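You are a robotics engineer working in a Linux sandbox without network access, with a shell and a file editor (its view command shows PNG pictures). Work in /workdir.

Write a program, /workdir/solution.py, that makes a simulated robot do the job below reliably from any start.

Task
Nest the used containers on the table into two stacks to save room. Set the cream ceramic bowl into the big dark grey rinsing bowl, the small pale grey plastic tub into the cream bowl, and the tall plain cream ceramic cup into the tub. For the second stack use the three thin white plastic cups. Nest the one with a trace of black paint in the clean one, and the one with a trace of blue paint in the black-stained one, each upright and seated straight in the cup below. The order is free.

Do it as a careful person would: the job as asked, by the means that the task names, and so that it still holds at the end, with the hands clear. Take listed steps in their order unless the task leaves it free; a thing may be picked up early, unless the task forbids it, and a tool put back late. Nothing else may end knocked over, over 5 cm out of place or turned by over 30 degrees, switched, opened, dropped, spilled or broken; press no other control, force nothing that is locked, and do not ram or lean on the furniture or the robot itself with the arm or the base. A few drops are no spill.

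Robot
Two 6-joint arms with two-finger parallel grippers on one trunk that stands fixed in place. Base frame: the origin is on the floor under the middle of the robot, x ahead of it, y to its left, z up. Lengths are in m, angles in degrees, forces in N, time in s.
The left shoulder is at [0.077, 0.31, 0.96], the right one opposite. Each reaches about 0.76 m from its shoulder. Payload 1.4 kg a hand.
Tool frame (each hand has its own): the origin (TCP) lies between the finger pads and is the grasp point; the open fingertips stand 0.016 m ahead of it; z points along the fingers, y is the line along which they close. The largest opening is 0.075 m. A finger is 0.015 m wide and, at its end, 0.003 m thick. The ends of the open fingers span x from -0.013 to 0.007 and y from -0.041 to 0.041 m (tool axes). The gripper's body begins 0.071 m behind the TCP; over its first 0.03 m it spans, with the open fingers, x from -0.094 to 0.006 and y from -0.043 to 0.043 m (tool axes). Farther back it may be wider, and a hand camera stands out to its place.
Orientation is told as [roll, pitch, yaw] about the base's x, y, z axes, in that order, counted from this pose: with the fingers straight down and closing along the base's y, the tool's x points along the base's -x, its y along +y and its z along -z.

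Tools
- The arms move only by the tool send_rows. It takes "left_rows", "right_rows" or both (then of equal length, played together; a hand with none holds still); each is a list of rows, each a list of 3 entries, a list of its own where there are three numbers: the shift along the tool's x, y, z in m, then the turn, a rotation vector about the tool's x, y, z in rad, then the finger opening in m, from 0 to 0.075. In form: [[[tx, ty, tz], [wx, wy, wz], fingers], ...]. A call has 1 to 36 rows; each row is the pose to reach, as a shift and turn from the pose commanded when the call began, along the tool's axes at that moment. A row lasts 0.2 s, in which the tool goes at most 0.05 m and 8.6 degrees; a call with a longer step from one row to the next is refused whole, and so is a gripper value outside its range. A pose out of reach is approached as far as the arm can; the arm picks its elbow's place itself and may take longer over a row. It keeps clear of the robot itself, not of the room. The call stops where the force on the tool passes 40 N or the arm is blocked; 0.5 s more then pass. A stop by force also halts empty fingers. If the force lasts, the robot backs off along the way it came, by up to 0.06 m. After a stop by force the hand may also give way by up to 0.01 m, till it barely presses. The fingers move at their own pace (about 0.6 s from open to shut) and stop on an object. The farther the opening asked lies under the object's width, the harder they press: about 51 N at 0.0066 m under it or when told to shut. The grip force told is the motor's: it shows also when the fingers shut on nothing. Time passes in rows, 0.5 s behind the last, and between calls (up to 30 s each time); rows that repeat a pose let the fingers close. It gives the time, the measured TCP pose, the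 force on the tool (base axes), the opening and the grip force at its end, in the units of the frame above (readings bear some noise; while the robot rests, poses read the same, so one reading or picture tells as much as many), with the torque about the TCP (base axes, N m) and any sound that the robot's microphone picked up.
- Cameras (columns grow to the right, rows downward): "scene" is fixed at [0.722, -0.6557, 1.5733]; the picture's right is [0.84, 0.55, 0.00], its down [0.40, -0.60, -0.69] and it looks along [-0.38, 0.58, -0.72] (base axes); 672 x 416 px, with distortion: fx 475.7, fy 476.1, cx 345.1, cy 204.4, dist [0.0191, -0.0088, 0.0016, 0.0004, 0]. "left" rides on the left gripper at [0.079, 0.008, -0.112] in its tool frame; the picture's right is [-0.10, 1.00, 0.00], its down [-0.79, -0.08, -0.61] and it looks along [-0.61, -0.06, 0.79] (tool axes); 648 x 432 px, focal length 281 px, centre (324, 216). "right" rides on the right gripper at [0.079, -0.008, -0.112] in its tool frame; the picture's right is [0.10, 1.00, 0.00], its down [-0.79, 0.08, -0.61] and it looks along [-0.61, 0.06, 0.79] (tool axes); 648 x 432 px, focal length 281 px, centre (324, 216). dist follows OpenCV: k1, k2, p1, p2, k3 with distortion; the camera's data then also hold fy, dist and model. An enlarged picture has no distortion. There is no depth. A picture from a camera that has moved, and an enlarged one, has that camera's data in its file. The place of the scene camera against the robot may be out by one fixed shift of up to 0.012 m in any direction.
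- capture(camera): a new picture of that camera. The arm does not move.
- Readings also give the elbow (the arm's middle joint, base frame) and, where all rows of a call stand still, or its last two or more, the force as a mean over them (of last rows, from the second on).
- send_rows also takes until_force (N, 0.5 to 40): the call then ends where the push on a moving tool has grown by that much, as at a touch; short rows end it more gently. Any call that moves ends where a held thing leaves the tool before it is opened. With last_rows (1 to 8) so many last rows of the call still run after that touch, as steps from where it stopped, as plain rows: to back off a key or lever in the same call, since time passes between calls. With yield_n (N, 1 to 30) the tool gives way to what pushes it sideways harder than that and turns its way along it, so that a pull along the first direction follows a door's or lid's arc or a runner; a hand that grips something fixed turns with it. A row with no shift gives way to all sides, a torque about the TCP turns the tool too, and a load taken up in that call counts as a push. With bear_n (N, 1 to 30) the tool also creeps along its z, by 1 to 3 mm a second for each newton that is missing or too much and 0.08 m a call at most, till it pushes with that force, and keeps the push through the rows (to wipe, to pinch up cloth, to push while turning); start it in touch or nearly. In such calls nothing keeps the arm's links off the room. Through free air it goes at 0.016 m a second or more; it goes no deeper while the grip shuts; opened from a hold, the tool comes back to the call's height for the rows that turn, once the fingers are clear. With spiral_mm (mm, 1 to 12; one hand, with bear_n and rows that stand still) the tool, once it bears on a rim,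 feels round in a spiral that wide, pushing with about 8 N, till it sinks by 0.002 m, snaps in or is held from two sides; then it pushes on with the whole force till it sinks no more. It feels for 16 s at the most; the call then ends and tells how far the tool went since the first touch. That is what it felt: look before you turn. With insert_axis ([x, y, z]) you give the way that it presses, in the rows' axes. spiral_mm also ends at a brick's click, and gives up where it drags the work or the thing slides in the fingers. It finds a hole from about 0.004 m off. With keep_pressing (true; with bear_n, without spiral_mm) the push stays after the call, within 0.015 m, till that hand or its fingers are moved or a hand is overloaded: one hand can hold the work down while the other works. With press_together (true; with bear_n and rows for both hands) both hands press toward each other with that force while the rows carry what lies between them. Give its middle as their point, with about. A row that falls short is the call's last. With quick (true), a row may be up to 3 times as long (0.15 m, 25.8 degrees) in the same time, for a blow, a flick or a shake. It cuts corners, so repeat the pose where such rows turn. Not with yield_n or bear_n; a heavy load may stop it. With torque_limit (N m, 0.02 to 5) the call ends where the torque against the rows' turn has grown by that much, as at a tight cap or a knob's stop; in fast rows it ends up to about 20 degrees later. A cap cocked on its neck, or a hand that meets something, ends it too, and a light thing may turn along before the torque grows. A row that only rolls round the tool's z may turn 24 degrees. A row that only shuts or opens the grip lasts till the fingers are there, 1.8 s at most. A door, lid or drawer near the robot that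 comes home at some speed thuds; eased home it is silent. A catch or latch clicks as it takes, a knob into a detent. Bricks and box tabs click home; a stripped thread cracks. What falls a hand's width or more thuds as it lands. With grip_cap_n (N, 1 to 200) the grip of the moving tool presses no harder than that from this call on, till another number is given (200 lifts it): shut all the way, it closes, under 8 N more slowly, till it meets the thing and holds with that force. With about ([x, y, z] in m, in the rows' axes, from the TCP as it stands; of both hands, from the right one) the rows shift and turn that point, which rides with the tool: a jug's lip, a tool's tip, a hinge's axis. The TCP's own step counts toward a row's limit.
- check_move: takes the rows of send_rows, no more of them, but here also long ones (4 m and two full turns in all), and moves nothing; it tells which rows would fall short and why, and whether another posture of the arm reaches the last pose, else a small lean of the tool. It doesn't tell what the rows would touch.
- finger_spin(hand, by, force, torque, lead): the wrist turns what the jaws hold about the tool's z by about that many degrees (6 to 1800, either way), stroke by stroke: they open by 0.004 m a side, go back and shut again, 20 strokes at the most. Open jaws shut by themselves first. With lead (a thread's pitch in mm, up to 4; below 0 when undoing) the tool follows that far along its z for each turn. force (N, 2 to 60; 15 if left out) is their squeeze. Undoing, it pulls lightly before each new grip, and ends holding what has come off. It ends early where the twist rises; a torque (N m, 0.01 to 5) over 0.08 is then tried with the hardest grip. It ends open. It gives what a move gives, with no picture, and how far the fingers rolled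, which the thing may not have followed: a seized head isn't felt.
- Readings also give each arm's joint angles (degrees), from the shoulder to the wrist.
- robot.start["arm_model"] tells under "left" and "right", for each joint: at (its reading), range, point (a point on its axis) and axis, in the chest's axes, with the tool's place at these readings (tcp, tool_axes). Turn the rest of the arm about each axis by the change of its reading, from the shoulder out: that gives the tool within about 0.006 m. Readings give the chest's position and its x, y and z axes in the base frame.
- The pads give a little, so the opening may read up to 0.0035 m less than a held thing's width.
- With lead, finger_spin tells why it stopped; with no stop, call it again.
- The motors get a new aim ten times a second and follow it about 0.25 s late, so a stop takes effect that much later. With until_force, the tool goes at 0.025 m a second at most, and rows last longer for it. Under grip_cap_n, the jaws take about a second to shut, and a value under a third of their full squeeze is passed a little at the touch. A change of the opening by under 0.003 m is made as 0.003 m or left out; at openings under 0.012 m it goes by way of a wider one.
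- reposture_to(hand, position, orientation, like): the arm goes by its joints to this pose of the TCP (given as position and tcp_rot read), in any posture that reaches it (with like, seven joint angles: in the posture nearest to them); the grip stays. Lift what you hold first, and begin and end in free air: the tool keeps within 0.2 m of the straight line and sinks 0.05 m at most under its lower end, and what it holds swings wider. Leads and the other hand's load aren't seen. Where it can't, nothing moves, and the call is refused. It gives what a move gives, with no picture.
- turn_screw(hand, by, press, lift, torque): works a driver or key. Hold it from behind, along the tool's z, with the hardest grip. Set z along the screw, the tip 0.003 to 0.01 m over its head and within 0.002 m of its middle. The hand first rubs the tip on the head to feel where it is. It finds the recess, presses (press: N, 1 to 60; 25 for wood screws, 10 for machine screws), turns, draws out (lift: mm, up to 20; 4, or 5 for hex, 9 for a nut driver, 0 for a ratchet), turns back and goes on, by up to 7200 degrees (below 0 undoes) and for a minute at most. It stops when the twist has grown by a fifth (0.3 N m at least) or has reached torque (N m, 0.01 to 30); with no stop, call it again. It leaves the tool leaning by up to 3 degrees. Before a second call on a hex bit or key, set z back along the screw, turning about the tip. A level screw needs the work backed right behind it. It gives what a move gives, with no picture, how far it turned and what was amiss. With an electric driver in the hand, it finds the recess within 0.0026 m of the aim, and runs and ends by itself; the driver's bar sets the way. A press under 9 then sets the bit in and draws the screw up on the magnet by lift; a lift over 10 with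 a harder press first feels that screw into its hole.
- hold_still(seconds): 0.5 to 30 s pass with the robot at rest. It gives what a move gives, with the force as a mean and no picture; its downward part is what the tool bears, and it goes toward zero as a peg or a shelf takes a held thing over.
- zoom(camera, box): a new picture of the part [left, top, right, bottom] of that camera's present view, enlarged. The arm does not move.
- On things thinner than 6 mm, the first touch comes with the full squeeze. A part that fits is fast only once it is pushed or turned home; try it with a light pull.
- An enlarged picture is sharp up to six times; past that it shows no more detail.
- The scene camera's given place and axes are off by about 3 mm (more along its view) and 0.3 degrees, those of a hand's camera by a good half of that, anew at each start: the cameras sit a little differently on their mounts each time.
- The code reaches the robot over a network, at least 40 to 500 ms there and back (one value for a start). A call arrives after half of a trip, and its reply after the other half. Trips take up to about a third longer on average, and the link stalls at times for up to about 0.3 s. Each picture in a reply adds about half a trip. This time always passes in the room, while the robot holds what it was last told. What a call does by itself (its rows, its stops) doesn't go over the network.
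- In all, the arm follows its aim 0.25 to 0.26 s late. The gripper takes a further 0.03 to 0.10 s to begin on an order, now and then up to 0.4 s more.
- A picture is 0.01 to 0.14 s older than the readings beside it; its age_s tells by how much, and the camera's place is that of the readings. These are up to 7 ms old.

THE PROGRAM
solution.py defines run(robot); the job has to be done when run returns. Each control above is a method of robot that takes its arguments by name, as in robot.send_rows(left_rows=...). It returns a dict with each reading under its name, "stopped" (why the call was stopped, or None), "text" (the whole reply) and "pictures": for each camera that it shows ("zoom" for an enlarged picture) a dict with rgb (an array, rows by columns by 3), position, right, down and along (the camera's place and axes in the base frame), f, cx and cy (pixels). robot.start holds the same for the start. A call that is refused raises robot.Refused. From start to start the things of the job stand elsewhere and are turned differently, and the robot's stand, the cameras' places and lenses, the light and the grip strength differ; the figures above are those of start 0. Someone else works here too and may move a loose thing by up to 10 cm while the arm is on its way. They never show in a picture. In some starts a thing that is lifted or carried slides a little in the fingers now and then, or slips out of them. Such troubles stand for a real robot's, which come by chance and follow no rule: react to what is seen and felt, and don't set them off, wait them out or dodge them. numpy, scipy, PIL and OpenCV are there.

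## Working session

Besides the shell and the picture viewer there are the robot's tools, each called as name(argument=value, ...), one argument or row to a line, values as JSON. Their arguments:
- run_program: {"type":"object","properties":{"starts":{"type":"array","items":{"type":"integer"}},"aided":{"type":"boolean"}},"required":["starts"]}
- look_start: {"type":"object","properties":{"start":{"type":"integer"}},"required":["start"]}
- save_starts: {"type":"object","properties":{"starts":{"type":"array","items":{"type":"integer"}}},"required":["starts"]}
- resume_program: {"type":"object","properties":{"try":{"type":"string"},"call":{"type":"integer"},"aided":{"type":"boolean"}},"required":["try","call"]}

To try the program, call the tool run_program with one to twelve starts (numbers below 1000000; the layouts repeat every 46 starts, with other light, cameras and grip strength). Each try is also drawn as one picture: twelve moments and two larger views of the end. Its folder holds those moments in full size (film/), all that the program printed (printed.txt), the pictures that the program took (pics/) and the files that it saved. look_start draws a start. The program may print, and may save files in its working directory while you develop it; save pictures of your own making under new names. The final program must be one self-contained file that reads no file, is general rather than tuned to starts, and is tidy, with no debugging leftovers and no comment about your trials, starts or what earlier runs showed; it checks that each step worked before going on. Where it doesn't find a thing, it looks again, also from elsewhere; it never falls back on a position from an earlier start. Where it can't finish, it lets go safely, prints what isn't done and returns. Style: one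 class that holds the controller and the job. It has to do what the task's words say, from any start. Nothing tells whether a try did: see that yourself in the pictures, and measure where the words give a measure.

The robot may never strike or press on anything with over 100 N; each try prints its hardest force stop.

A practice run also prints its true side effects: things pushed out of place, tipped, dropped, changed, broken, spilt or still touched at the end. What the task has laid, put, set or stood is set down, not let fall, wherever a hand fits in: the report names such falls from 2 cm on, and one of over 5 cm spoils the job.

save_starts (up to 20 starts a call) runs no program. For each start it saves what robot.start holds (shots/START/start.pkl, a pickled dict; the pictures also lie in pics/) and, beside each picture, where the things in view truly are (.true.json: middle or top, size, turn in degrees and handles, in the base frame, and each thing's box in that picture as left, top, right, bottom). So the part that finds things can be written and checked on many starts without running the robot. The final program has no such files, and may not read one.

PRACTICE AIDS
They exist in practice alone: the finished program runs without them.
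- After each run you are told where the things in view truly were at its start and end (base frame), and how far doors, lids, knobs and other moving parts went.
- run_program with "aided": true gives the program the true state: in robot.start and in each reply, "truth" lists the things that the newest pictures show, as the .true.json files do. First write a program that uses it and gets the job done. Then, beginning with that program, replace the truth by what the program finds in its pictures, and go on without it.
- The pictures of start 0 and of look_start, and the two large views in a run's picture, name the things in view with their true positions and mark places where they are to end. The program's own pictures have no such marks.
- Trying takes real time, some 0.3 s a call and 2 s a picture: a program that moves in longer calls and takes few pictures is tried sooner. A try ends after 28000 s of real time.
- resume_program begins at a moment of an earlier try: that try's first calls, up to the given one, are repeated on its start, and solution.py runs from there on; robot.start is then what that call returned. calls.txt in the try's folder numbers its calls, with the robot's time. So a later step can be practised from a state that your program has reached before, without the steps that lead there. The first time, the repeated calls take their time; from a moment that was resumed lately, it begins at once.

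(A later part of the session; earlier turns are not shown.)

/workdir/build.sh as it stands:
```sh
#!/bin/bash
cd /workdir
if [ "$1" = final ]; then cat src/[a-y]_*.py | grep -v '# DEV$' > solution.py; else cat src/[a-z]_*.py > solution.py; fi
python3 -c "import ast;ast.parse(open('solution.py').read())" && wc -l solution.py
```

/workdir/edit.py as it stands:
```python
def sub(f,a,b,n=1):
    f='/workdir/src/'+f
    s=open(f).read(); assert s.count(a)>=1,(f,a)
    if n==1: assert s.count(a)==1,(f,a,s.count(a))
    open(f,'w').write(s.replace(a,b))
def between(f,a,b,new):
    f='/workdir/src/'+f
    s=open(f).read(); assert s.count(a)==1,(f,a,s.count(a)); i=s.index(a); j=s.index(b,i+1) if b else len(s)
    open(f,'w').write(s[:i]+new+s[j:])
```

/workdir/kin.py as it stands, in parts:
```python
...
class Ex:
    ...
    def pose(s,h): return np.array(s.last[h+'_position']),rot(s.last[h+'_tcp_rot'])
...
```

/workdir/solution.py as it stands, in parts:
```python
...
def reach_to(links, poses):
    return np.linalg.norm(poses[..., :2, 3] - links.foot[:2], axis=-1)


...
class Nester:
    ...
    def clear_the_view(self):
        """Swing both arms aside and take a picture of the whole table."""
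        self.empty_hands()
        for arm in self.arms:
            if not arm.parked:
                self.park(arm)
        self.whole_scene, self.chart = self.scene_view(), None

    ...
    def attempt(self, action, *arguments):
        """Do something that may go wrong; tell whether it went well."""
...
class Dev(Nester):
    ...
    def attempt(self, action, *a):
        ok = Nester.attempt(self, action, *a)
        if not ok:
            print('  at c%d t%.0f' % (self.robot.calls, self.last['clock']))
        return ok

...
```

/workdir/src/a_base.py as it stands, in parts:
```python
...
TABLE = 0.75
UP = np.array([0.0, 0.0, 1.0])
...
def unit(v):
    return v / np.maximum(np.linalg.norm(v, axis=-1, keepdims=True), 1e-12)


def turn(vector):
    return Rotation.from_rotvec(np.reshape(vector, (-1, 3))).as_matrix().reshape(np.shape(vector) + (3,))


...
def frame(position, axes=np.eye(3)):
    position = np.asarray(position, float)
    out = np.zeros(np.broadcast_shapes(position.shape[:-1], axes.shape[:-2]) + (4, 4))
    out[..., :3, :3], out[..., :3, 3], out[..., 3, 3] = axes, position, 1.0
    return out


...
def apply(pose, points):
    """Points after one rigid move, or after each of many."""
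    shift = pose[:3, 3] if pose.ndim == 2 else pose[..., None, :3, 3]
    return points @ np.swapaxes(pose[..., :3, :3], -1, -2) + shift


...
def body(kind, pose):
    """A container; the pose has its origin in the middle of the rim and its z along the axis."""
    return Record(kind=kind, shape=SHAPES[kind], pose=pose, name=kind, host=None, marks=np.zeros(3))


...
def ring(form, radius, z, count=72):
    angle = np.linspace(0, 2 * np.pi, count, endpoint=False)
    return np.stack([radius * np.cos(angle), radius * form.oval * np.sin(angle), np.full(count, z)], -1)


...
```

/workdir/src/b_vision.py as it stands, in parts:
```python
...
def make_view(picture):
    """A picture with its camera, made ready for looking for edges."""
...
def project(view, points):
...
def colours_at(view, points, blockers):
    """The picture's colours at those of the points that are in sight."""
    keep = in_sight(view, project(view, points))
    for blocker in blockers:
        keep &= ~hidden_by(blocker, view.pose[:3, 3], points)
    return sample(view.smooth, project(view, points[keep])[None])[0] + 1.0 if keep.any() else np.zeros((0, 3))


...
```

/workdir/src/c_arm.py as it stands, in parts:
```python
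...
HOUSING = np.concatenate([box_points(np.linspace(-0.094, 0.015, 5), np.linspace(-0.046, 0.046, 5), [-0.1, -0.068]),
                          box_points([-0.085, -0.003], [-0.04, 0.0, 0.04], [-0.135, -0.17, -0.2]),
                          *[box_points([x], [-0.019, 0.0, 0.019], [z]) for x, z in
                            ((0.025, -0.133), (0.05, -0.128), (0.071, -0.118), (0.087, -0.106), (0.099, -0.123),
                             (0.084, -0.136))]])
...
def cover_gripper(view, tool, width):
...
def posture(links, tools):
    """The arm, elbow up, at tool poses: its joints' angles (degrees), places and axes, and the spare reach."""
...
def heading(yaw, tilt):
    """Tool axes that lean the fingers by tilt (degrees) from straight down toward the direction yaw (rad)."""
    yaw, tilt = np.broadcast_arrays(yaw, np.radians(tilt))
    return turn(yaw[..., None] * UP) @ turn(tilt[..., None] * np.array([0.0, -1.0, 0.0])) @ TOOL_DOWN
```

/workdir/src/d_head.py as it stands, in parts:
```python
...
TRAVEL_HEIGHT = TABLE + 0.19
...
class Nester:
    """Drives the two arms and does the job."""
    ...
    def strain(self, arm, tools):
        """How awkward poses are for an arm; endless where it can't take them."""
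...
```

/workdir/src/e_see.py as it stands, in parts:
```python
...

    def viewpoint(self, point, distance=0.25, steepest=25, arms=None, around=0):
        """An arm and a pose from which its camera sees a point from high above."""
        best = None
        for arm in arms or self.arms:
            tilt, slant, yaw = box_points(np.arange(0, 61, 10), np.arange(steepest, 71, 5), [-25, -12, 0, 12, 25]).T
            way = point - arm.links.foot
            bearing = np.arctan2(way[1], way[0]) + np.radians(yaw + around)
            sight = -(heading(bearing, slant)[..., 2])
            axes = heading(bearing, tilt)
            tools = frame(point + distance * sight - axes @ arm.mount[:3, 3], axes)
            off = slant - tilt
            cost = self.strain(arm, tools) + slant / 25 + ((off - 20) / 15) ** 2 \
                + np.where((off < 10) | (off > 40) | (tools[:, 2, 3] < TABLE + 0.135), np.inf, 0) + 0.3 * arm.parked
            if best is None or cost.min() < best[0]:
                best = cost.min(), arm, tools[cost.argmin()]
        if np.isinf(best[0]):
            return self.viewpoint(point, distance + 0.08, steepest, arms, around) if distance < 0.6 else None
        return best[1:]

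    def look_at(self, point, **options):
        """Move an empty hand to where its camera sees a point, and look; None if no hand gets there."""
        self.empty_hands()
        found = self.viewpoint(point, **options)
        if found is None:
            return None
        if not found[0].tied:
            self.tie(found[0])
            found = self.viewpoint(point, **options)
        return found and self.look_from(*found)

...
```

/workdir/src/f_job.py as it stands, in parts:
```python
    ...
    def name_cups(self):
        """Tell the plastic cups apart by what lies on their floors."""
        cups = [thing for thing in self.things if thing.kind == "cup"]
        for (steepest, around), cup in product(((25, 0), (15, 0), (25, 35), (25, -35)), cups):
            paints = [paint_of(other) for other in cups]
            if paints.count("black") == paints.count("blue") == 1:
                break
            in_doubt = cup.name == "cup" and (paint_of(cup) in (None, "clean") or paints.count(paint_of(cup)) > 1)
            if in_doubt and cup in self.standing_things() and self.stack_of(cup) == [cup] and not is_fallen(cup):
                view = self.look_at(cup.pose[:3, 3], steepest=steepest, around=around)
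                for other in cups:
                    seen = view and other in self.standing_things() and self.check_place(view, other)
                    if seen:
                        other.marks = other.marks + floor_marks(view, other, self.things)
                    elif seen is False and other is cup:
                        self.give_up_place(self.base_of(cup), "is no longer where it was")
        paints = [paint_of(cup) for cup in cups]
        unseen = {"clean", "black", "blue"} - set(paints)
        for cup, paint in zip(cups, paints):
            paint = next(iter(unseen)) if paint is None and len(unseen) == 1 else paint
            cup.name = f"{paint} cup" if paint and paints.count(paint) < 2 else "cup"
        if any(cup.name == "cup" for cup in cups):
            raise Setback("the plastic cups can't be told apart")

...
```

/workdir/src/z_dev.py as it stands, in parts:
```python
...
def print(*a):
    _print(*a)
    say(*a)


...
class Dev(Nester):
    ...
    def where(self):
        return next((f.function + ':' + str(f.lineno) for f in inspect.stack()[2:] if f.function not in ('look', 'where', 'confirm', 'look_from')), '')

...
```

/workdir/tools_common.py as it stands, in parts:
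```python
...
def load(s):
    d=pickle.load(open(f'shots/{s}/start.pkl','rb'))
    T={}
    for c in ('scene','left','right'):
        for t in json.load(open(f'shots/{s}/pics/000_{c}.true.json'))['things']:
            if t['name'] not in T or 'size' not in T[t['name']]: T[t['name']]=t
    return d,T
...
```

```bash
cd /workdir && cat > /tmp/e2.py <<'EOF'
from edit import *
between('e_see.py', '    def viewpoint(self', '    def look_at(self', '''    def viewpoint(self, point, distance=0.25, steepest=25, arms=None, around=0, roll=0):
        """An arm and a pose from which its camera sees a point from high above.

        The camera hangs under a hand that reaches far out, so it gets a steep view there only if the hand may roll.
        """
        grid = np.array(list(product(range(0, 71, 10), range(10, 41, 5), (-25, -12, 0, 12, 25),
                                     {0, 0.6 * roll, 0.8 * roll, roll}, {0, -roll / 7, -roll / 3.5})))
        tilt, off, yaw, rolled, aside = grid.T
        in_tool = unit(np.stack([-np.tan(np.radians(off)), np.tan(np.radians(aside)), np.ones(len(grid))], -1))
        best = None
        for arm in arms or self.arms:
            way = point - arm.links.foot
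            axes = heading(np.arctan2(way[1], way[0]) + np.radians(yaw + around), tilt) \\
                @ turn(np.outer(np.radians(rolled), UP))
            sight = (axes @ in_tool[..., None])[..., 0]
            tools = frame(point - distance * sight - axes @ arm.mount[:3, 3], axes)
            slant = np.round(np.degrees(np.arccos(-sight[:, 2])))
            unfit = (slant < steepest) | (slant > 70) | (tools[:, 2, 3] < (TRAVEL_HEIGHT if roll else TABLE + 0.135))
            cost = self.strain(arm, tools) + slant / (10 if roll else 25) + ((off - 20) / 15) ** 2 \\
                + (aside / 35) ** 2 + np.where(unfit, np.inf, 0) + 0.3 * arm.parked
            if best is None or cost.min() < best[0]:
                best = cost.min(), arm, tools[cost.argmin()]
        if np.isinf(best[0]):
            return self.viewpoint(point, distance + 0.08, steepest, arms, around, roll) if distance < 0.6 else None
        return best[1:]

''')
sub('f_job.py', '''        for (steepest, around), cup in product(((25, 0), (15, 0), (25, 35), (25, -35)), cups):
''', '''        for (steepest, roll), cup in product(((20, 105), (20, -105), (5, -105), (30, 105)), cups):
''')
sub('f_job.py', '''view = self.look_at(cup.pose[:3, 3], steepest=steepest, around=around)''',
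 '''view = self.look_at(cup.pose[:3, 3], distance=0.27, steepest=steepest, roll=roll)''')
EOF
python3 - <<'EOF'
import sys; sys.path.insert(0,'/workdir')
exec(open('/tmp/e2.py').read())
EOF
cat > roll_view2.py <<'EOF'
exec(open('/workdir/dev.py').read())
start=pickle.load(open('shots/31/start.pkl','rb'))
class R: pass
r=R(); r.start=start; r.Refused=Exception
n=Nester(r)
np.set_printoptions(precision=0)
for arm in n.arms[1:]:
  for reach in (0.25,0.35,0.45,0.55,0.6,0.65,0.7,0.75,0.8):
    point=np.r_[arm.links.foot[:2]+[reach,0],0.805]
    for steep,roll in ((20,105),(20,-105),(5,-105),(30,105)):
        t0=time.process_time()
        f=n.viewpoint(point,0.27,steep,[arm],0,roll)
        if not f: print(reach,roll,None); continue
        tool=f[1]; cam=tool@arm.mount
        v=make_view(start['pictures'][arm.hand]); v.pose=cam; cover_gripper(v,tool,0.075)
        cup=body('cup',frame(point)); form=cup.shape
        floor = np.concatenate([ring(form, r, 0.004 - form.height, int(2000 * r)) for r in np.arange(0.004, 0.023, 0.003)])
        vis=len(colours_at(v,apply(cup.pose,floor),[cup]))/len(floor)
        s=unit(point-cam[:3,3])
        print(reach,steep,roll,'slant %.0f'%np.degrees(np.arccos(-s[2])),'vis %.2f'%vis,'px',project(v,point),'ang',posture(arm.links,tool).angles,'strain %.1f'%n.strain(arm,tool),'tcp',(tool[:3,3]-point)*1000,'low %.3f'%(apply(tool,HOUSING)[:,2].min()-TABLE),'cpu %.2f'%(time.process_time()-t0))
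EOF
python3 roll_view2.py
```

```text
0.25 20 105 slant 20 vis 0.95 px [313. 124.] ang [  2.   2. 110.  68.  90.   2.] strain 0.0 tcp [-14.   8. 140.] low 0.263 cpu 0.08
0.25 20 -105 slant 20 vis 0.95 px [313. 124.] ang [  2.   2. 110.  68.  90.   2.] strain 0.0 tcp [-14.   8. 140.] low 0.263 cpu 0.07
0.25 5 -105 slant 6 vis 1.00 px [400.  76.] ang [ 26.  -7. 120.  54. 106. -55.] strain 0.2 tcp [ 18.  44. 152.] low 0.248 cpu 0.06
0.25 30 105 slant 30 vis 0.68 px [313. 124.] ang [  2. -12. 123.  59.  90.   2.] strain 0.0 tcp [-38.   8. 136.] low 0.255 cpu 0.07
0.35 20 105 slant 20 vis 0.95 px [313. 124.] ang [ 1. 24. 83. 73. 90.  1.] strain 0.0 tcp [-14.   8. 140.] low 0.263 cpu 0.06
0.35 20 -105 slant 20 vis 0.95 px [313. 124.] ang [ 1. 24. 83. 73. 90.  1.] strain 0.0 tcp [-14.   8. 140.] low 0.263 cpu 0.07
0.35 5 -105 slant 6 vis 1.00 px [400.  76.] ang [ 19.  12. 100.  53. 104. -63.] strain 0.2 tcp [ 18.  44. 152.] low 0.248 cpu 0.06
0.35 30 105 slant 30 vis 0.68 px [313. 124.] ang [  1.  10. 102.  58.  90.   1.] strain 0.0 tcp [-38.   8. 136.] low 0.255 cpu 0.07
0.45 20 105 slant 20 vis 0.95 px [313. 124.] ang [-7. 31. 74. 66. 85. 73.] strain 0.2 tcp [-16.   4. 140.] low 0.250 cpu 0.06
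0.45 20 -105 slant 20 vis 0.95 px [313. 124.] ang [  8.  27.  81.  64.  95. -73.] strain 0.2 tcp [-33.  -2. 137.] low 0.248 cpu 0.07
0.45 5 -105 slant 6 vis 1.00 px [400.  76.] ang [ 15.  34.  70.  61. 103. -67.] strain 0.2 tcp [ 18.  44. 152.] low 0.248 cpu 0.06
0.45 30 105 slant 30 vis 0.68 px [313. 124.] ang [ 1. 32. 71. 67. 90.  1.] strain 0.0 tcp [-38.   8. 136.] low 0.255 cpu 0.06
0.55 20 105 slant 21 vis 0.91 px [315.  97.] ang [-10.  38.  66.  57.  83.  85.] strain 0.3 tcp [-42. -20. 141.] low 0.236 cpu 0.06
0.55 20 -105 slant 21 vis 0.91 px [315.  97.] ang [ 12.  41.  62.  61. 102. -69.] strain 0.2 tcp [-52.  31. 135.] low 0.230 cpu 0.07
0.55 5 -105 slant 6 vis 1.00 px [400.  76.] ang [   9.   41.   59.   60.   89. -108.] strain 0.7 tcp [-12.  46. 152.] low 0.248 cpu 0.06
0.55 30 105 slant 30 vis 0.69 px [315.  97.] ang [-5. 42. 56. 62. 88. 58.] strain 0.2 tcp [-40.  -4. 142.] low 0.245 cpu 0.07
0.6 20 105 slant 25 vis 0.82 px [238. 117.] ang [-12.  46.  60.  41.  67.  75.] strain 0.3 tcp [-22. -20. 150.] low 0.212 cpu 0.06
0.6 20 -105 slant 21 vis 0.91 px [315.  97.] ang [  6.  42.  60.  58.  92. -99.] strain 0.4 tcp [-60.   6. 135.] low 0.230 cpu 0.07
0.6 5 -105 slant 10 vis 1.00 px [479. 114.] ang [ 10.  45.  59.  36.  97. -97.] strain 0.4 tcp [ 14.  49. 161.] low 0.224 cpu 0.06
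0.6 30 105 slant 31 vis 0.66 px [235.  88.] ang [-9. 39. 68. 35. 77. 68.] strain 0.2 tcp [-29.  -9. 156.] low 0.233 cpu 0.07
0.65 20 105 slant 24 vis 0.85 px [235.  88.] ang [-8. 45. 63. 33. 85. 99.] strain 0.4 tcp [-35. -30. 152.] low 0.215 cpu 0.06
0.65 20 -105 slant 25 vis 0.81 px [386. 132.] ang [  9.  48.  59.  35. 103. -89.] strain 0.4 tcp [-39.  13. 139.] low 0.202 cpu 0.07
0.65 5 -105 slant 25 vis 0.81 px [386. 132.] ang [  9.  48.  59.  35. 103. -89.] strain 0.4 tcp [-39.  13. 139.] low 0.202 cpu 0.06
0.65 30 105 slant 31 vis 0.65 px [235.  88.] ang [-2. 46. 57. 38. 96. 92.] strain 0.4 tcp [-31.   3. 156.] low 0.233 cpu 0.07
0.7 20 105 slant 34 vis 0.57 px [238. 117.] ang [-10.  52.  58.  22.  74.  91.] strain 0.4 tcp [-51. -20. 142.] low 0.188 cpu 0.06
0.7 20 -105 slant 24 vis 0.86 px [400.  76.] ang [   6.   49.   57.   34.   86. -110.] strain 0.9 tcp [-63.  36. 142.] low 0.205 cpu 0.07
0.7 5 -105 slant 19 vis 0.97 px [479. 114.] ang [   6.   53.   53.   25.   86. -109.] strain 0.9 tcp [-24.  45. 161.] low 0.207 cpu 0.06
0.7 30 105 slant 34 vis 0.57 px [238. 117.] ang [-10.  52.  58.  22.  74.  91.] strain 0.4 tcp [-51. -20. 142.] low 0.188 cpu 0.07
0.75 20 105 slant 28 vis 0.73 px [139.  78.] ang [ -6.  56.  53.  11.  95. 108.] strain 0.9 tcp [-44. -45. 170.] low 0.200 cpu 0.06
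0.75 20 -105 slant 28 vis 0.73 px [479. 114.] ang [   5.   54.   60.    6.   84. -108.] strain 0.8 tcp [-51.  39. 156.] low 0.186 cpu 0.07
0.75 5 -105 slant 28 vis 0.73 px [479. 114.] ang [   5.   54.   60.    6.   84. -108.] strain 0.8 tcp [-51.  39. 156.] low 0.186 cpu 0.06
0.75 30 105 slant 33 vis 0.57 px [235.  88.] ang [ -3.  55.  53.  23.  97. 111.] strain 1.1 tcp [-66. -17. 143.] low 0.189 cpu 0.07
0.8 20 105 slant 38 vis 0.43 px [139.  78.] ang [ -5.  60.  57.  -6.  97. 107.] strain 0.7 tcp [-73. -39. 162.] low 0.175 cpu 0.06
0.8 20 -105 slant 38 vis 0.43 px [468. 140.] ang [   2.   62.   56.   -7.   81. -108.] strain 0.8 tcp [-68.  15. 147.] low 0.161 cpu 0.07
0.8 5 -105 slant 38 vis 0.43 px [468. 140.] ang [   2.   62.   56.   -7.   81. -108.] strain 0.8 tcp [-68.  15. 147.] low 0.161 cpu 0.06
0.8 30 105 slant 38 vis 0.43 px [139.  78.] ang [ -5.  60.  57.  -6.  97. 107.] strain 0.7 tcp [-73. -39. 162.] low 0.175 cpu 0.07
```

```bash
cd /workdir && cat > exp_name.py <<'EOF'


# experiment: only name the cups, by the hand cameras alone
def _run(self):
    self.attempt(self.survey)
    cups = [t for t in self.things if t.kind == 'cup']
    print('scene', [np.round(c.marks, 2).tolist() for c in cups])
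    for c in cups: c.marks = np.zeros(3)
    for _ in range(3):
        if self.lost: self.attempt(self.find_lost)
        if self.attempt(self.name_cups): break
    T = self.robot.truth
    for c in [t for t in self.things if t.kind == 'cup']:
        true = min((k for k in T if 'cup' in k), key=lambda k: np.linalg.norm(T[k][1]['centre'][:2] - c.pose[:2, 3]))
        print('NAMED', c.name, 'OK' if true == c.name else 'WRONG ' + true, np.round(c.marks, 2).tolist(), 'reach %.2f' % min(reach_to(a.links, c.pose) for a in self.arms))
    self.clear_the_view()
Dev.run = _run
EOF
./build.sh && cat exp_name.py >> solution.py
```

```text
1992 solution.py
```

run_program(
  starts=[77,123,169,70,116,74,120,76,122,54,100,79],
  aided=true,
)

```text
start 77: the program ran to its end; ended at 52 s after 23 calls; force stops 0; side effects: none; picture: runs/042_start77/film.png
truly, at the start (base frame, m): blank bowl middle [0.279, 0.136, 0.778], turned -120.0 degrees; grey rinsing bowl middle [0.494, -0.07, 0.782], turned -57.0 degrees; shard tub middle [0.481, 0.198, 0.78], turned -45.0 degrees; blank cup middle [0.727, 0.162, 0.795], turned 5.0 degrees; black paint cup middle [0.794, -0.269, 0.778], turned 102.0 degrees; mixing cup middle [0.663, -0.004, 0.778], turned 38.0 degrees; blue paint cup middle [0.743, -0.104, 0.778], turned 164.0 degrees; kitchen scale tare button middle [0.565, 0.239, 0.769], slid to -0.0 (shut 0.0, open 0.002); rubber stamp middle [0.346, 0.46, 0.789], turned -45.0 degrees; kitchen scale middle [0.58, 0.34, 0.759], turned -41.0 degrees; wooden stirring stick middle [0.629, 0.219, 0.754], turned 45.0 degrees
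truly, at the end (base frame, m): blank bowl middle [0.279, 0.136, 0.778], turned -120.0 degrees; grey rinsing bowl middle [0.494, -0.07, 0.782], turned -57.0 degrees; shard tub middle [0.481, 0.198, 0.78], turned -45.0 degrees; blank cup middle [0.727, 0.162, 0.795], turned 5.0 degrees; black paint cup middle [0.794, -0.269, 0.778], turned 102.0 degrees; mixing cup middle [0.663, -0.004, 0.778], turned 38.0 degrees; blue paint cup middle [0.743, -0.104, 0.778], turned 164.0 degrees
truly, parts that move: kitchen scale tare button slides from 0 (shut) to 2 (open) mm: -0 at the start, -0 to -0 on the way, -0 at the end; lilac turntable turns from 0 (shut) to 360 (open) degrees: -0 at the start, -0 to -0 on the way, -0 at the end
scene [[0.0, 0.0, 0.0], [0.0, 0.0, 0.0], [0.0, 0.0, 0.0]]
NAMED clean cup OK [0.8, 0.0, 0.0] reach 0.67
NAMED blue cup OK [0.0, 0.0, 0.16] reach 0.71
NAMED black cup OK [0.04, 0.51, 0.0] reach 0.73
END [] truth []
END t52 calls 23 cpu 10

start 123: the program ran to its end; ended at 54 s after 25 calls; force stops 0; side effects: none; picture: runs/042_start123/film.png
truly, at the start (base frame, m): blank bowl middle [0.279, 0.136, 0.778], turned -120.0 degrees; grey rinsing bowl middle [0.494, -0.07, 0.782], turned -57.0 degrees; shard tub middle [0.481, 0.198, 0.78], turned -45.0 degrees; blank cup middle [0.727, 0.161, 0.795], turned 5.0 degrees; black paint cup middle [0.794, -0.269, 0.778], turned 102.0 degrees; mixing cup middle [0.663, -0.004, 0.778], turned 38.0 degrees; blue paint cup middle [0.742, -0.105, 0.778], turned 164.0 degrees; kitchen scale tare button middle [0.565, 0.238, 0.769], slid to -0.0 (shut 0.0, open 0.002); rubber stamp middle [0.346, 0.46, 0.789], turned -45.0 degrees; wooden stirring stick middle [0.629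, 0.219, 0.754], turned 45.0 degrees; kitchen scale middle [0.58, 0.339, 0.759], turned -41.0 degrees
truly, at the end (base frame, m): blank bowl middle [0.279, 0.136, 0.778], turned -120.0 degrees; grey rinsing bowl middle [0.494, -0.07, 0.782], turned -57.0 degrees; shard tub middle [0.481, 0.198, 0.78], turned -45.0 degrees; blank cup middle [0.727, 0.161, 0.795], turned 5.0 degrees; black paint cup middle [0.794, -0.269, 0.778], turned 102.0 degrees; mixing cup middle [0.663, -0.004, 0.778], turned 38.0 degrees; blue paint cup middle [0.742, -0.105, 0.778], turned 164.0 degrees; rubber stamp middle [0.346, 0.46, 0.789], turned -45.0 degrees
truly, parts that move: kitchen scale tare button slides from 0 (shut) to 2 (open) mm: -0 at the start, -0 to -0 on the way, -0 at the end; lilac turntable turns from 0 (shut) to 360 (open) degrees: -0 at the start, -0 to -0 on the way, -0 at the end
scene [[0.14, 0.0, 0.0], [0.0, 0.0, 0.04], [0.0, 0.0, 0.0]]
NAMED clean cup OK [0.77, 0.0, 0.0] reach 0.67
NAMED blue cup OK [0.0, 0.01, 0.15] reach 0.71
NAMED black cup OK [0.01, 0.56, 0.0] reach 0.73
END [] truth []
END t54 calls 25 cpu 10

start 169: the program ran to its end; ended at 64 s after 25 calls; force stops 0; side effects: none; picture: runs/042_start169/film.png
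truly, at the start (base frame, m): blank bowl middle [0.279, 0.136, 0.778], turned -120.0 degrees; grey rinsing bowl middle [0.494, -0.07, 0.782], turned -57.0 degrees; shard tub middle [0.481, 0.198, 0.78], turned -45.0 degrees; blank cup middle [0.727, 0.161, 0.795], turned 5.0 degrees; black paint cup middle [0.794, -0.269, 0.778], turned 102.0 degrees; mixing cup middle [0.663, -0.004, 0.778], turned 38.0 degrees; blue paint cup middle [0.742, -0.105, 0.778], turned 164.0 degrees; rubber stamp middle [0.346, 0.46, 0.789], turned -45.0 degrees; kitchen scale tare button middle [0.565, 0.238, 0.769], slid to -0.0 (shut 0.0, open 0.002); kitchen scale middle [0.58, 0.339, 0.759], turned -41.0 degrees; wooden stirring stick middle [0.629, 0.219, 0.754], turned 45.0 degrees
truly, at the end (base frame, m): blank bowl middle [0.279, 0.136, 0.778], turned -120.0 degrees; grey rinsing bowl middle [0.494, -0.07, 0.782], turned -57.0 degrees; shard tub middle [0.481, 0.198, 0.78], turned -45.0 degrees; blank cup middle [0.727, 0.161, 0.795], turned 5.0 degrees; black paint cup middle [0.794, -0.269, 0.778], turned 102.0 degrees; mixing cup middle [0.663, -0.004, 0.778], turned 38.0 degrees; blue paint cup middle [0.742, -0.105, 0.778], turned 164.0 degrees; rubber stamp middle [0.346, 0.46, 0.789], turned -45.0 degrees; order ticket middle [0.431, 0.544, 0.751], its own corners [[0.356, 0.528, 0.75], [0.423, 0.468, 0.75], [0.507, 0.561, 0.75], [0.44, 0.621, 0.75]], 100% lying open
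truly, parts that move: kitchen scale tare button slides from 0 (shut) to 2 (open) mm: -0 at the start, -0 to -0 on the way, -0 at the end; lilac turntable turns from 0 (shut) to 360 (open) degrees: -0 at the start, -0 to -0 on the way, -0 at the end
scene [[0.38, 0.0, 0.0], [0.0, 0.0, 0.37], [0.0, 0.21, 0.0]]
NAMED clean cup OK [0.8, 0.0, 0.0] reach 0.67
NAMED blue cup OK [0.0, 0.0, 0.18] reach 0.71
NAMED black cup OK [0.03, 0.51, 0.0] reach 0.73
END [] truth []
END t64 calls 25 cpu 10

start 70: the program ran to its end; ended at 75 s after 48 calls; force stops 0; side effects: none; picture: runs/042_start70/film.png
truly, at the start (base frame, m): blank bowl middle [0.692, 0.387, 0.778], turned -43.0 degrees; grey rinsing bowl middle [0.544, 0.115, 0.782], turned 124.0 degrees; shard tub middle [0.764, 0.156, 0.78], turned -135.0 degrees; blank cup middle [0.56, -0.246, 0.795], turned -122.0 degrees; black paint cup middle [0.377, 0.002, 0.778], turned 136.0 degrees; mixing cup middle [0.412, -0.185, 0.778], turned 162.0 degrees; blue paint cup middle [0.278, -0.221, 0.778], turned -42.0 degrees; blank tile middle [0.071, -0.354, 0.754], turned -135.0 degrees; leopard spotted pot middle [0.396, -0.449, 0.845], turned -135.0 degrees; lilac turntable middle [0.378, -0.454, 0.782], turned to -0.0 degrees (shut 0.0, open 360.0)
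truly, at the end (base frame, m): blank bowl middle [0.692, 0.387, 0.778], turned -43.0 degrees; grey rinsing bowl middle [0.544, 0.115, 0.782], turned 124.0 degrees; shard tub middle [0.764, 0.156, 0.78], turned -135.0 degrees; blank cup middle [0.56, -0.246, 0.795], turned -122.0 degrees; black paint cup middle [0.377, 0.002, 0.778], turned 136.0 degrees; mixing cup middle [0.412, -0.185, 0.778], turned 162.0 degrees; blue paint cup middle [0.278, -0.221, 0.778], turned -42.0 degrees; lid middle [0.29, -0.788, 0.893], turned -145.0 degrees; foam dabber middle [0.275, -0.622, 0.756], turned -29.0 degrees; water jug middle [0.163, -0.841, 0.822], turned -125.0 degrees; blank tile middle [0.071, -0.354, 0.754], turned -135.0 degrees; paint bottle middle [0.29, -0.788, 0.824], turned -145.0 degrees; leopard spotted pot middle [0.396, -0.449, 0.845], turned -135.0 degrees; lilac turntable middle [0.378, -0.454, 0.782], turned to -0.0 degrees (shut 0.0, open 360.0); blank plate middle [0.0, -0.792, 0.76], turned -135.0 degrees; banding wheel middle [0.378, -0.454, 0.761], turned -135.0 degrees
truly, parts that move: lilac turntable turns from 0 (shut) to 360 (open) degrees: -0 at the start, -0 to -0 on the way, -0 at the end
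scene [[0.0, 0.0, 0.0]]
NAMED black cup OK [0.21, 0.73, 0.0] reach 0.43
NAMED clean cup OK [1.06, 0.0, 0.0] reach 0.37
NAMED blue cup OK [0.0, 0.0, 0.9] reach 0.23
END [] truth []
END t74 calls 48 cpu 15

start 116: the program ran to its end; ended at 47 s after 28 calls; force stops 0; side effects: none; picture: runs/042_start116/film.png
truly, at the start (base frame, m): blank bowl middle [0.692, 0.387, 0.778], turned -43.0 degrees; grey rinsing bowl middle [0.544, 0.115, 0.782], turned 124.0 degrees; shard tub middle [0.764, 0.156, 0.78], turned -135.0 degrees; blank cup middle [0.56, -0.246, 0.795], turned -122.0 degrees; black paint cup middle [0.377, 0.002, 0.778], turned 136.0 degrees; mixing cup middle [0.412, -0.185, 0.778], turned 162.0 degrees; blue paint cup middle [0.278, -0.221, 0.778], turned -42.0 degrees; leopard spotted pot middle [0.396, -0.449, 0.845], turned -135.0 degrees
truly, at the end (base frame, m): blank bowl middle [0.692, 0.387, 0.778], turned -43.0 degrees; grey rinsing bowl middle [0.544, 0.115, 0.782], turned 124.0 degrees; shard tub middle [0.764, 0.156, 0.78], turned -135.0 degrees; blank cup middle [0.56, -0.246, 0.795], turned -122.0 degrees; black paint cup middle [0.377, 0.002, 0.778], turned 136.0 degrees; mixing cup middle [0.412, -0.185, 0.778], turned 162.0 degrees; blue paint cup middle [0.278, -0.221, 0.778], turned -42.0 degrees; lid middle [0.29, -0.788, 0.893], turned -145.0 degrees; foam dabber middle [0.275, -0.622, 0.756], turned -29.0 degrees; water jug middle [0.163, -0.841, 0.822], turned -125.0 degrees; leopard spotted pot middle [0.396, -0.449, 0.845], turned -135.0 degrees; paint bottle middle [0.29, -0.788, 0.824], turned -145.0 degrees; lilac turntable middle [0.378, -0.454, 0.782], turned to -0.0 degrees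 (shut 0.0, open 360.0); blank plate middle [0.0, -0.792, 0.76], turned -135.0 degrees; banding wheel middle [0.378, -0.454, 0.761], turned -135.0 degrees; small test tile middle [0.442, -0.669, 0.752], turned -117.0 degrees
truly, parts that move: lilac turntable turns from 0 (shut) to 360 (open) degrees: -0 at the start, -0 to -0 on the way, -0 at the end
scene [[0.0, 0.0, 0.48], [0.53, 0.0, 0.0], [0.0, 0.2, 0.0]]
NAMED blue cup OK [0.0, 0.0, 1.13] reach 0.23
NAMED clean cup OK [1.17, 0.0, 0.0] reach 0.37
NAMED black cup OK [0.0, 0.99, 0.0] reach 0.43
END [] truth []
END t47 calls 28 cpu 12

start 74: the program ran to its end; ended at 47 s after 27 calls; force stops 0; side effects: none; picture: runs/042_start74/film.png
truly, at the start (base frame, m): blank bowl middle [0.339, 0.113, 0.778], turned -116.0 degrees; grey rinsing bowl middle [0.512, -0.029, 0.782], turned -148.0 degrees; shard tub middle [0.481, 0.198, 0.78], turned -45.0 degrees; blank cup middle [0.777, 0.171, 0.795], turned -34.0 degrees; black paint cup middle [0.603, -0.235, 0.778], turned -69.0 degrees; mixing cup middle [0.699, -0.119, 0.778], turned -81.0 degrees; blue paint cup middle [0.808, -0.275, 0.778], turned -3.0 degrees; kitchen scale tare button middle [0.565, 0.239, 0.769], slid to -0.0 (shut 0.0, open 0.002); rubber stamp middle [0.346, 0.46, 0.789], turned -45.0 degrees; wooden stirring stick middle [0.629, 0.219, 0.754], turned 45.0 degrees; kitchen scale middle [0.58, 0.34, 0.759], turned -41.0 degrees
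truly, at the end (base frame, m): blank bowl middle [0.339, 0.113, 0.778], turned -116.0 degrees; grey rinsing bowl middle [0.512, -0.029, 0.782], turned -148.0 degrees; shard tub middle [0.481, 0.198, 0.78], turned -45.0 degrees; blank cup middle [0.777, 0.171, 0.795], turned -34.0 degrees; black paint cup middle [0.603, -0.235, 0.778], turned -69.0 degrees; mixing cup middle [0.699, -0.119, 0.778], turned -81.0 degrees; blue paint cup middle [0.808, -0.275, 0.778], turned -3.0 degrees; rubber stamp middle [0.346, 0.46, 0.789], turned -45.0 degrees; order ticket middle [0.431, 0.545, 0.751], its own corners [[0.356, 0.528, 0.75], [0.423, 0.468, 0.75], [0.506, 0.561, 0.75], [0.439, 0.621, 0.75]], 100% lying open
truly, parts that move: kitchen scale tare button slides from 0 (shut) to 2 (open) mm: -0 at the start, -0 to -0 on the way, -0 at the end; lilac turntable turns from 0 (shut) to 360 (open) degrees: -0 at the start, -0 to -0 on the way, -0 at the end
scene [[0.0, 0.12, 0.0], [0.29, 0.0, 0.0], [0.0, 0.0, 0.11]]
NAMED black cup OK [0.0, 1.62, 0.0] reach 0.55
NAMED clean cup OK [0.84, 0.0, 0.0] reach 0.67
NAMED blue cup OK [0.0, 0.0, 0.76] reach 0.75
END [] truth []
END t47 calls 27 cpu 12

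start 120: the program ran to its end; ended at 50 s after 25 calls; force stops 0; side effects: none; picture: runs/042_start120/film.png
truly, at the start (base frame, m): blank bowl middle [0.339, 0.113, 0.778], turned -116.0 degrees; grey rinsing bowl middle [0.512, -0.029, 0.782], turned -148.0 degrees; shard tub middle [0.481, 0.198, 0.78], turned -45.0 degrees; blank cup middle [0.777, 0.171, 0.795], turned -34.0 degrees; black paint cup middle [0.603, -0.235, 0.778], turned -69.0 degrees; mixing cup middle [0.699, -0.119, 0.778], turned -81.0 degrees; blue paint cup middle [0.808, -0.275, 0.778], turned -3.0 degrees; kitchen scale tare button middle [0.565, 0.239, 0.769], slid to -0.0 (shut 0.0, open 0.002); rubber stamp middle [0.346, 0.46, 0.789], turned -45.0 degrees; kitchen scale middle [0.58, 0.34, 0.759], turned -41.0 degrees; wooden stirring stick middle [0.629, 0.219, 0.754], turned 45.0 degrees
truly, at the end (base frame, m): blank bowl middle [0.339, 0.113, 0.778], turned -116.0 degrees; grey rinsing bowl middle [0.512, -0.029, 0.782], turned -148.0 degrees; shard tub middle [0.481, 0.198, 0.78], turned -45.0 degrees; blank cup middle [0.777, 0.171, 0.795], turned -34.0 degrees; black paint cup middle [0.603, -0.235, 0.778], turned -69.0 degrees; mixing cup middle [0.699, -0.119, 0.778], turned -81.0 degrees; blue paint cup middle [0.808, -0.275, 0.778], turned -3.0 degrees; rubber stamp middle [0.346, 0.46, 0.789], turned -45.0 degrees; order ticket middle [0.431, 0.545, 0.751], its own corners [[0.356, 0.528, 0.75], [0.423, 0.468, 0.75], [0.506, 0.561, 0.75], [0.439, 0.621, 0.75]], 100% lying open
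truly, parts that move: kitchen scale tare button slides from 0 (shut) to 2 (open) mm: -0 at the start, -0 to -0 on the way, -0 at the end; lilac turntable turns from 0 (shut) to 360 (open) degrees: -0 at the start, -0 to -0 on the way, -0 at the end
scene [[0.0, 0.09, 0.0], [0.25, 0.0, 0.0], [0.0, 0.0, 0.08]]
NAMED black cup OK [0.02, 1.54, 0.0] reach 0.56
NAMED clean cup OK [0.83, 0.0, 0.0] reach 0.67
NAMED blue cup OK [0.0, 0.0, 0.57] reach 0.76
END [] truth []
END t49 calls 25 cpu 10

start 76: the program ran to its end; ended at 46 s after 23 calls; force stops 0; side effects: none; picture: runs/042_start76/film.png
truly, at the start (base frame, m): blank bowl middle [0.347, 0.098, 0.778], turned 144.0 degrees; grey rinsing bowl middle [0.539, 0.021, 0.782], turned -135.0 degrees; shard tub middle [0.481, 0.198, 0.78], turned -45.0 degrees; blank cup middle [0.764, 0.129, 0.795], turned 153.0 degrees; black paint cup middle [0.658, -0.255, 0.778], turned 129.0 degrees; mixing cup middle [0.632, -0.12, 0.778], turned -136.0 degrees; blue paint cup middle [0.79, -0.165, 0.778], turned -134.0 degrees; kitchen scale tare button middle [0.565, 0.238, 0.769], slid to -0.0 (shut 0.0, open 0.002); rubber stamp middle [0.346, 0.46, 0.789], turned -45.0 degrees; kitchen scale middle [0.58, 0.339, 0.759], turned -41.0 degrees; wooden stirring stick middle [0.629, 0.219, 0.754], turned 45.0 degrees
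truly, at the end (base frame, m): blank bowl middle [0.347, 0.098, 0.778], turned 144.0 degrees; grey rinsing bowl middle [0.539, 0.021, 0.782], turned -135.0 degrees; shard tub middle [0.481, 0.198, 0.78], turned -45.0 degrees; blank cup middle [0.764, 0.129, 0.795], turned 153.0 degrees; black paint cup middle [0.658, -0.255, 0.778], turned 129.0 degrees; mixing cup middle [0.632, -0.12, 0.778], turned -136.0 degrees; blue paint cup middle [0.79, -0.165, 0.778], turned -134.0 degrees; rubber stamp middle [0.346, 0.46, 0.789], turned -45.0 degrees; order ticket middle [0.431, 0.544, 0.751], its own corners [[0.356, 0.528, 0.75], [0.423, 0.468, 0.75], [0.507, 0.561, 0.75], [0.44, 0.621, 0.75]], 100% lying open
truly, parts that move: kitchen scale tare button slides from 0 (shut) to 2 (open) mm: -0 at the start, -0 to -0 on the way, -0 at the end; lilac turntable turns from 0 (shut) to 360 (open) degrees: -0 at the start, -0 to -0 on the way, -0 at the end
scene [[0.28, 0.0, 0.0], [0.0, 0.0, 0.19], [0.0, 0.11, 0.0]]
NAMED clean cup OK [0.79, 0.0, 0.0] reach 0.61
NAMED blue cup OK [0.29, 0.0, 0.37] reach 0.75
NAMED black cup OK [0.0, 0.55, 0.0] reach 0.61
END [] truth []
END t45 calls 23 cpu 9

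start 122: the program ran to its end; ended at 36 s after 18 calls; force stops 0; side effects: none; picture: runs/042_start122/film.png
truly, at the start (base frame, m): blank bowl middle [0.347, 0.098, 0.778], turned 144.0 degrees; grey rinsing bowl middle [0.539, 0.021, 0.782], turned -135.0 degrees; shard tub middle [0.481, 0.198, 0.78], turned -45.0 degrees; blank cup middle [0.764, 0.129, 0.795], turned 153.0 degrees; black paint cup middle [0.658, -0.255, 0.778], turned 129.0 degrees; mixing cup middle [0.632, -0.12, 0.778], turned -136.0 degrees; blue paint cup middle [0.79, -0.165, 0.778], turned -134.0 degrees; kitchen scale tare button middle [0.565, 0.238, 0.769], slid to -0.0 (shut 0.0, open 0.002); rubber stamp middle [0.346, 0.46, 0.789], turned -45.0 degrees
truly, at the end (base frame, m): blank bowl middle [0.347, 0.098, 0.778], turned 144.0 degrees; grey rinsing bowl middle [0.539, 0.021, 0.782], turned -135.0 degrees; shard tub middle [0.481, 0.198, 0.78], turned -45.0 degrees; blank cup middle [0.764, 0.129, 0.795], turned 153.0 degrees; black paint cup middle [0.658, -0.255, 0.778], turned 129.0 degrees; mixing cup middle [0.632, -0.12, 0.778], turned -136.0 degrees; blue paint cup middle [0.79, -0.165, 0.778], turned -134.0 degrees; rubber stamp middle [0.346, 0.46, 0.789], turned -45.0 degrees; order ticket middle [0.431, 0.544, 0.751], its own corners [[0.356, 0.528, 0.75], [0.423, 0.468, 0.75], [0.507, 0.561, 0.75], [0.44, 0.621, 0.75]], 100% lying open
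truly, parts that move: kitchen scale tare button slides from 0 (shut) to 2 (open) mm: -0 at the start, -0 to -0 on the way, -0 at the end
scene [[0.0, 0.0, 0.0], [0.0, 0.0, 0.0], [0.0, 0.0, 0.0]]
NAMED black cup OK [0.02, 0.79, 0.0] reach 0.61
NAMED clean cup OK [0.0, 0.0, 0.0] reach 0.61
NAMED blue cup OK [0.01, 0.0, 0.13] reach 0.75
END [] truth []
END t36 calls 18 cpu 8

start 54: the program ran to its end; ended at 50 s after 35 calls; force stops 0; side effects: none; picture: runs/042_start54/film.png
truly, at the start (base frame, m): blank bowl middle [0.7, 0.373, 0.778], turned 4.0 degrees; grey rinsing bowl middle [0.552, 0.103, 0.782], turned 128.0 degrees; shard tub middle [0.764, 0.156, 0.78], turned -135.0 degrees; blank cup middle [0.65, -0.131, 0.795], turned 54.0 degrees; black paint cup middle [0.368, 0.064, 0.778], turned 76.0 degrees; mixing cup middle [0.392, -0.069, 0.778], turned 173.0 degrees; blue paint cup middle [0.269, -0.163, 0.778], turned 19.0 degrees; blank tile middle [0.071, -0.354, 0.754], turned -135.0 degrees; leopard spotted pot middle [0.396, -0.449, 0.845], turned -135.0 degrees
truly, at the end (base frame, m): blank bowl middle [0.7, 0.373, 0.778], turned 4.0 degrees; grey rinsing bowl middle [0.552, 0.103, 0.782], turned 128.0 degrees; shard tub middle [0.764, 0.156, 0.78], turned -135.0 degrees; blank cup middle [0.65, -0.131, 0.795], turned 54.0 degrees; black paint cup middle [0.368, 0.064, 0.778], turned 76.0 degrees; mixing cup middle [0.392, -0.069, 0.778], turned 173.0 degrees; blue paint cup middle [0.269, -0.163, 0.778], turned 19.0 degrees; lid middle [0.29, -0.788, 0.893], turned -145.0 degrees; foam dabber middle [0.275, -0.622, 0.756], turned -29.0 degrees; water jug middle [0.163, -0.841, 0.822], turned -125.0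 degrees; blank tile middle [0.071, -0.354, 0.754], turned -135.0 degrees; paint bottle middle [0.29, -0.788, 0.824], turned -145.0 degrees; leopard spotted pot middle [0.396, -0.449, 0.845], turned -135.0 degrees; blank plate middle [0.0, -0.792, 0.76], turned -135.0 degrees; lilac turntable middle [0.378, -0.454, 0.782], turned to -0.0 degrees (shut 0.0, open 360.0); banding wheel middle [0.378, -0.454, 0.761], turned -135.0 degrees
truly, parts that move: lilac turntable turns from 0 (shut) to 360 (open) degrees: -0 at the start, -0 to -0 on the way, -0 at the end
scene [[0.0, 0.0, 0.0]]
NAMED clean cup OK [0.91, 0.0, 0.0] reach 0.41
NAMED black cup OK [0.0, 0.2, 0.0] reach 0.39
NAMED blue cup OK [0.04, 0.0, 0.65] reach 0.25
END [] truth []
END t50 calls 35 cpu 13

start 100: the program ran to its end; ended at 43 s after 22 calls; force stops 0; side effects: none; picture: runs/042_start100/film.png
truly, at the start (base frame, m): blank bowl middle [0.7, 0.373, 0.778], turned 4.0 degrees; grey rinsing bowl middle [0.552, 0.103, 0.782], turned 128.0 degrees; shard tub middle [0.764, 0.156, 0.78], turned -135.0 degrees; blank cup middle [0.65, -0.131, 0.795], turned 54.0 degrees; black paint cup middle [0.368, 0.064, 0.778], turned 76.0 degrees; mixing cup middle [0.392, -0.069, 0.778], turned 173.0 degrees; blue paint cup middle [0.269, -0.163, 0.778], turned 19.0 degrees; blank tile middle [0.071, -0.354, 0.754], turned -135.0 degrees; leopard spotted pot middle [0.396, -0.449, 0.845], turned -135.0 degrees
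truly, at the end (base frame, m): blank bowl middle [0.7, 0.373, 0.778], turned 4.0 degrees; grey rinsing bowl middle [0.552, 0.103, 0.782], turned 128.0 degrees; shard tub middle [0.764, 0.156, 0.78], turned -135.0 degrees; blank cup middle [0.65, -0.131, 0.795], turned 54.0 degrees; black paint cup middle [0.368, 0.064, 0.778], turned 76.0 degrees; mixing cup middle [0.392, -0.069, 0.778], turned 173.0 degrees; blue paint cup middle [0.269, -0.163, 0.778], turned 19.0 degrees; lid middle [0.29, -0.788, 0.893], turned -145.0 degrees; foam dabber middle [0.275, -0.622, 0.756], turned -29.0 degrees; water jug middle [0.163, -0.841, 0.822], turned -125.0 degrees; blank tile middle [0.071, -0.354, 0.754], turned -135.0 degrees; paint bottle middle [0.29, -0.788, 0.824], turned -145.0 degrees; leopard spotted pot middle [0.396, -0.449, 0.845], turned -135.0 degrees; blank plate middle [0.0, -0.792, 0.76], turned -135.0 degrees; lilac turntable middle [0.378, -0.454, 0.782], turned to -0.0 degrees (shut 0.0, open 360.0); banding wheel middle [0.378, -0.454, 0.761], turned -135.0 degrees
truly, parts that move: lilac turntable turns from 0 (shut) to 360 (open) degrees: -0 at the start, -0 to -0 on the way, -0 at the end
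scene [[0.0, 0.0, 0.0], [0.03, 0.0, 0.0], [0.0, 0.0, 0.0]]
NAMED black cup OK [0.2, 1.51, 0.0] reach 0.40
NAMED clean cup OK [0.93, 0.0, 0.0] reach 0.41
NAMED blue cup OK [0.0, 0.0, 0.19] reach 0.25
END [] truth []
END t43 calls 22 cpu 9

start 79: the program ran to its end; ended at 49 s after 35 calls; force stops 0; side effects: none; picture: runs/042_start79/film.png
truly, at the start (base frame, m): blank bowl middle [0.335, 0.236, 0.778], turned -101.0 degrees; grey rinsing bowl middle [0.447, 0.009, 0.782], turned 85.0 degrees; shard tub middle [0.53, 0.2, 0.78], turned -90.0 degrees; blank cup middle [0.689, -0.037, 0.795], turned -174.0 degrees; black paint cup middle [0.292, -0.174, 0.778], turned 170.0 degrees; mixing cup middle [0.484, -0.22, 0.778], turned -87.0 degrees; blue paint cup middle [0.473, -0.348, 0.778], turned -68.0 degrees; kitchen scale tare button middle [0.618, 0.169, 0.769], slid to -0.0 (shut 0.0, open 0.002); wooden stirring stick middle [0.65, 0.11, 0.754], turned 0.0 degrees
truly, at the end (base frame, m): blank bowl middle [0.335, 0.236, 0.778], turned -101.0 degrees; grey rinsing bowl middle [0.447, 0.009, 0.782], turned 85.0 degrees; shard tub middle [0.53, 0.2, 0.78], turned -90.0 degrees; blank cup middle [0.689, -0.037, 0.795], turned -174.0 degrees; black paint cup middle [0.292, -0.174, 0.778], turned 170.0 degrees; mixing cup middle [0.484, -0.22, 0.778], turned -87.0 degrees; blue paint cup middle [0.473, -0.348, 0.778], turned -68.0 degrees; blank tile middle [0.4, -0.65, 0.754], turned -90.0 degrees; blank tile middle [0.4, -0.78, 0.754], turned -90.0 degrees
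truly, parts that move: kitchen scale tare button slides from 0 (shut) to 2 (open) mm: -0 at the start, -0 to -0 on the way, -0 at the end; lilac turntable turns from 0 (shut) to 360 (open) degrees: -0 at the start, -0 to -0 on the way, -0 at the end
scene [[0.84, 0.0, 0.0], [0.0, 0.54, 0.0]]
  regain c28 ['cup'] [ 477. -343.  777.] lean 0 truth [0, 0, 0] 0
NAMED clean cup OK [0.94, 0.0, 0.0] reach 0.44
NAMED black cup OK [0.01, 0.95, 0.0] reach 0.27
NAMED blue cup OK [0.0, 0.01, 0.22] reach 0.42
END [] truth []
END t49 calls 35 cpu 13
```

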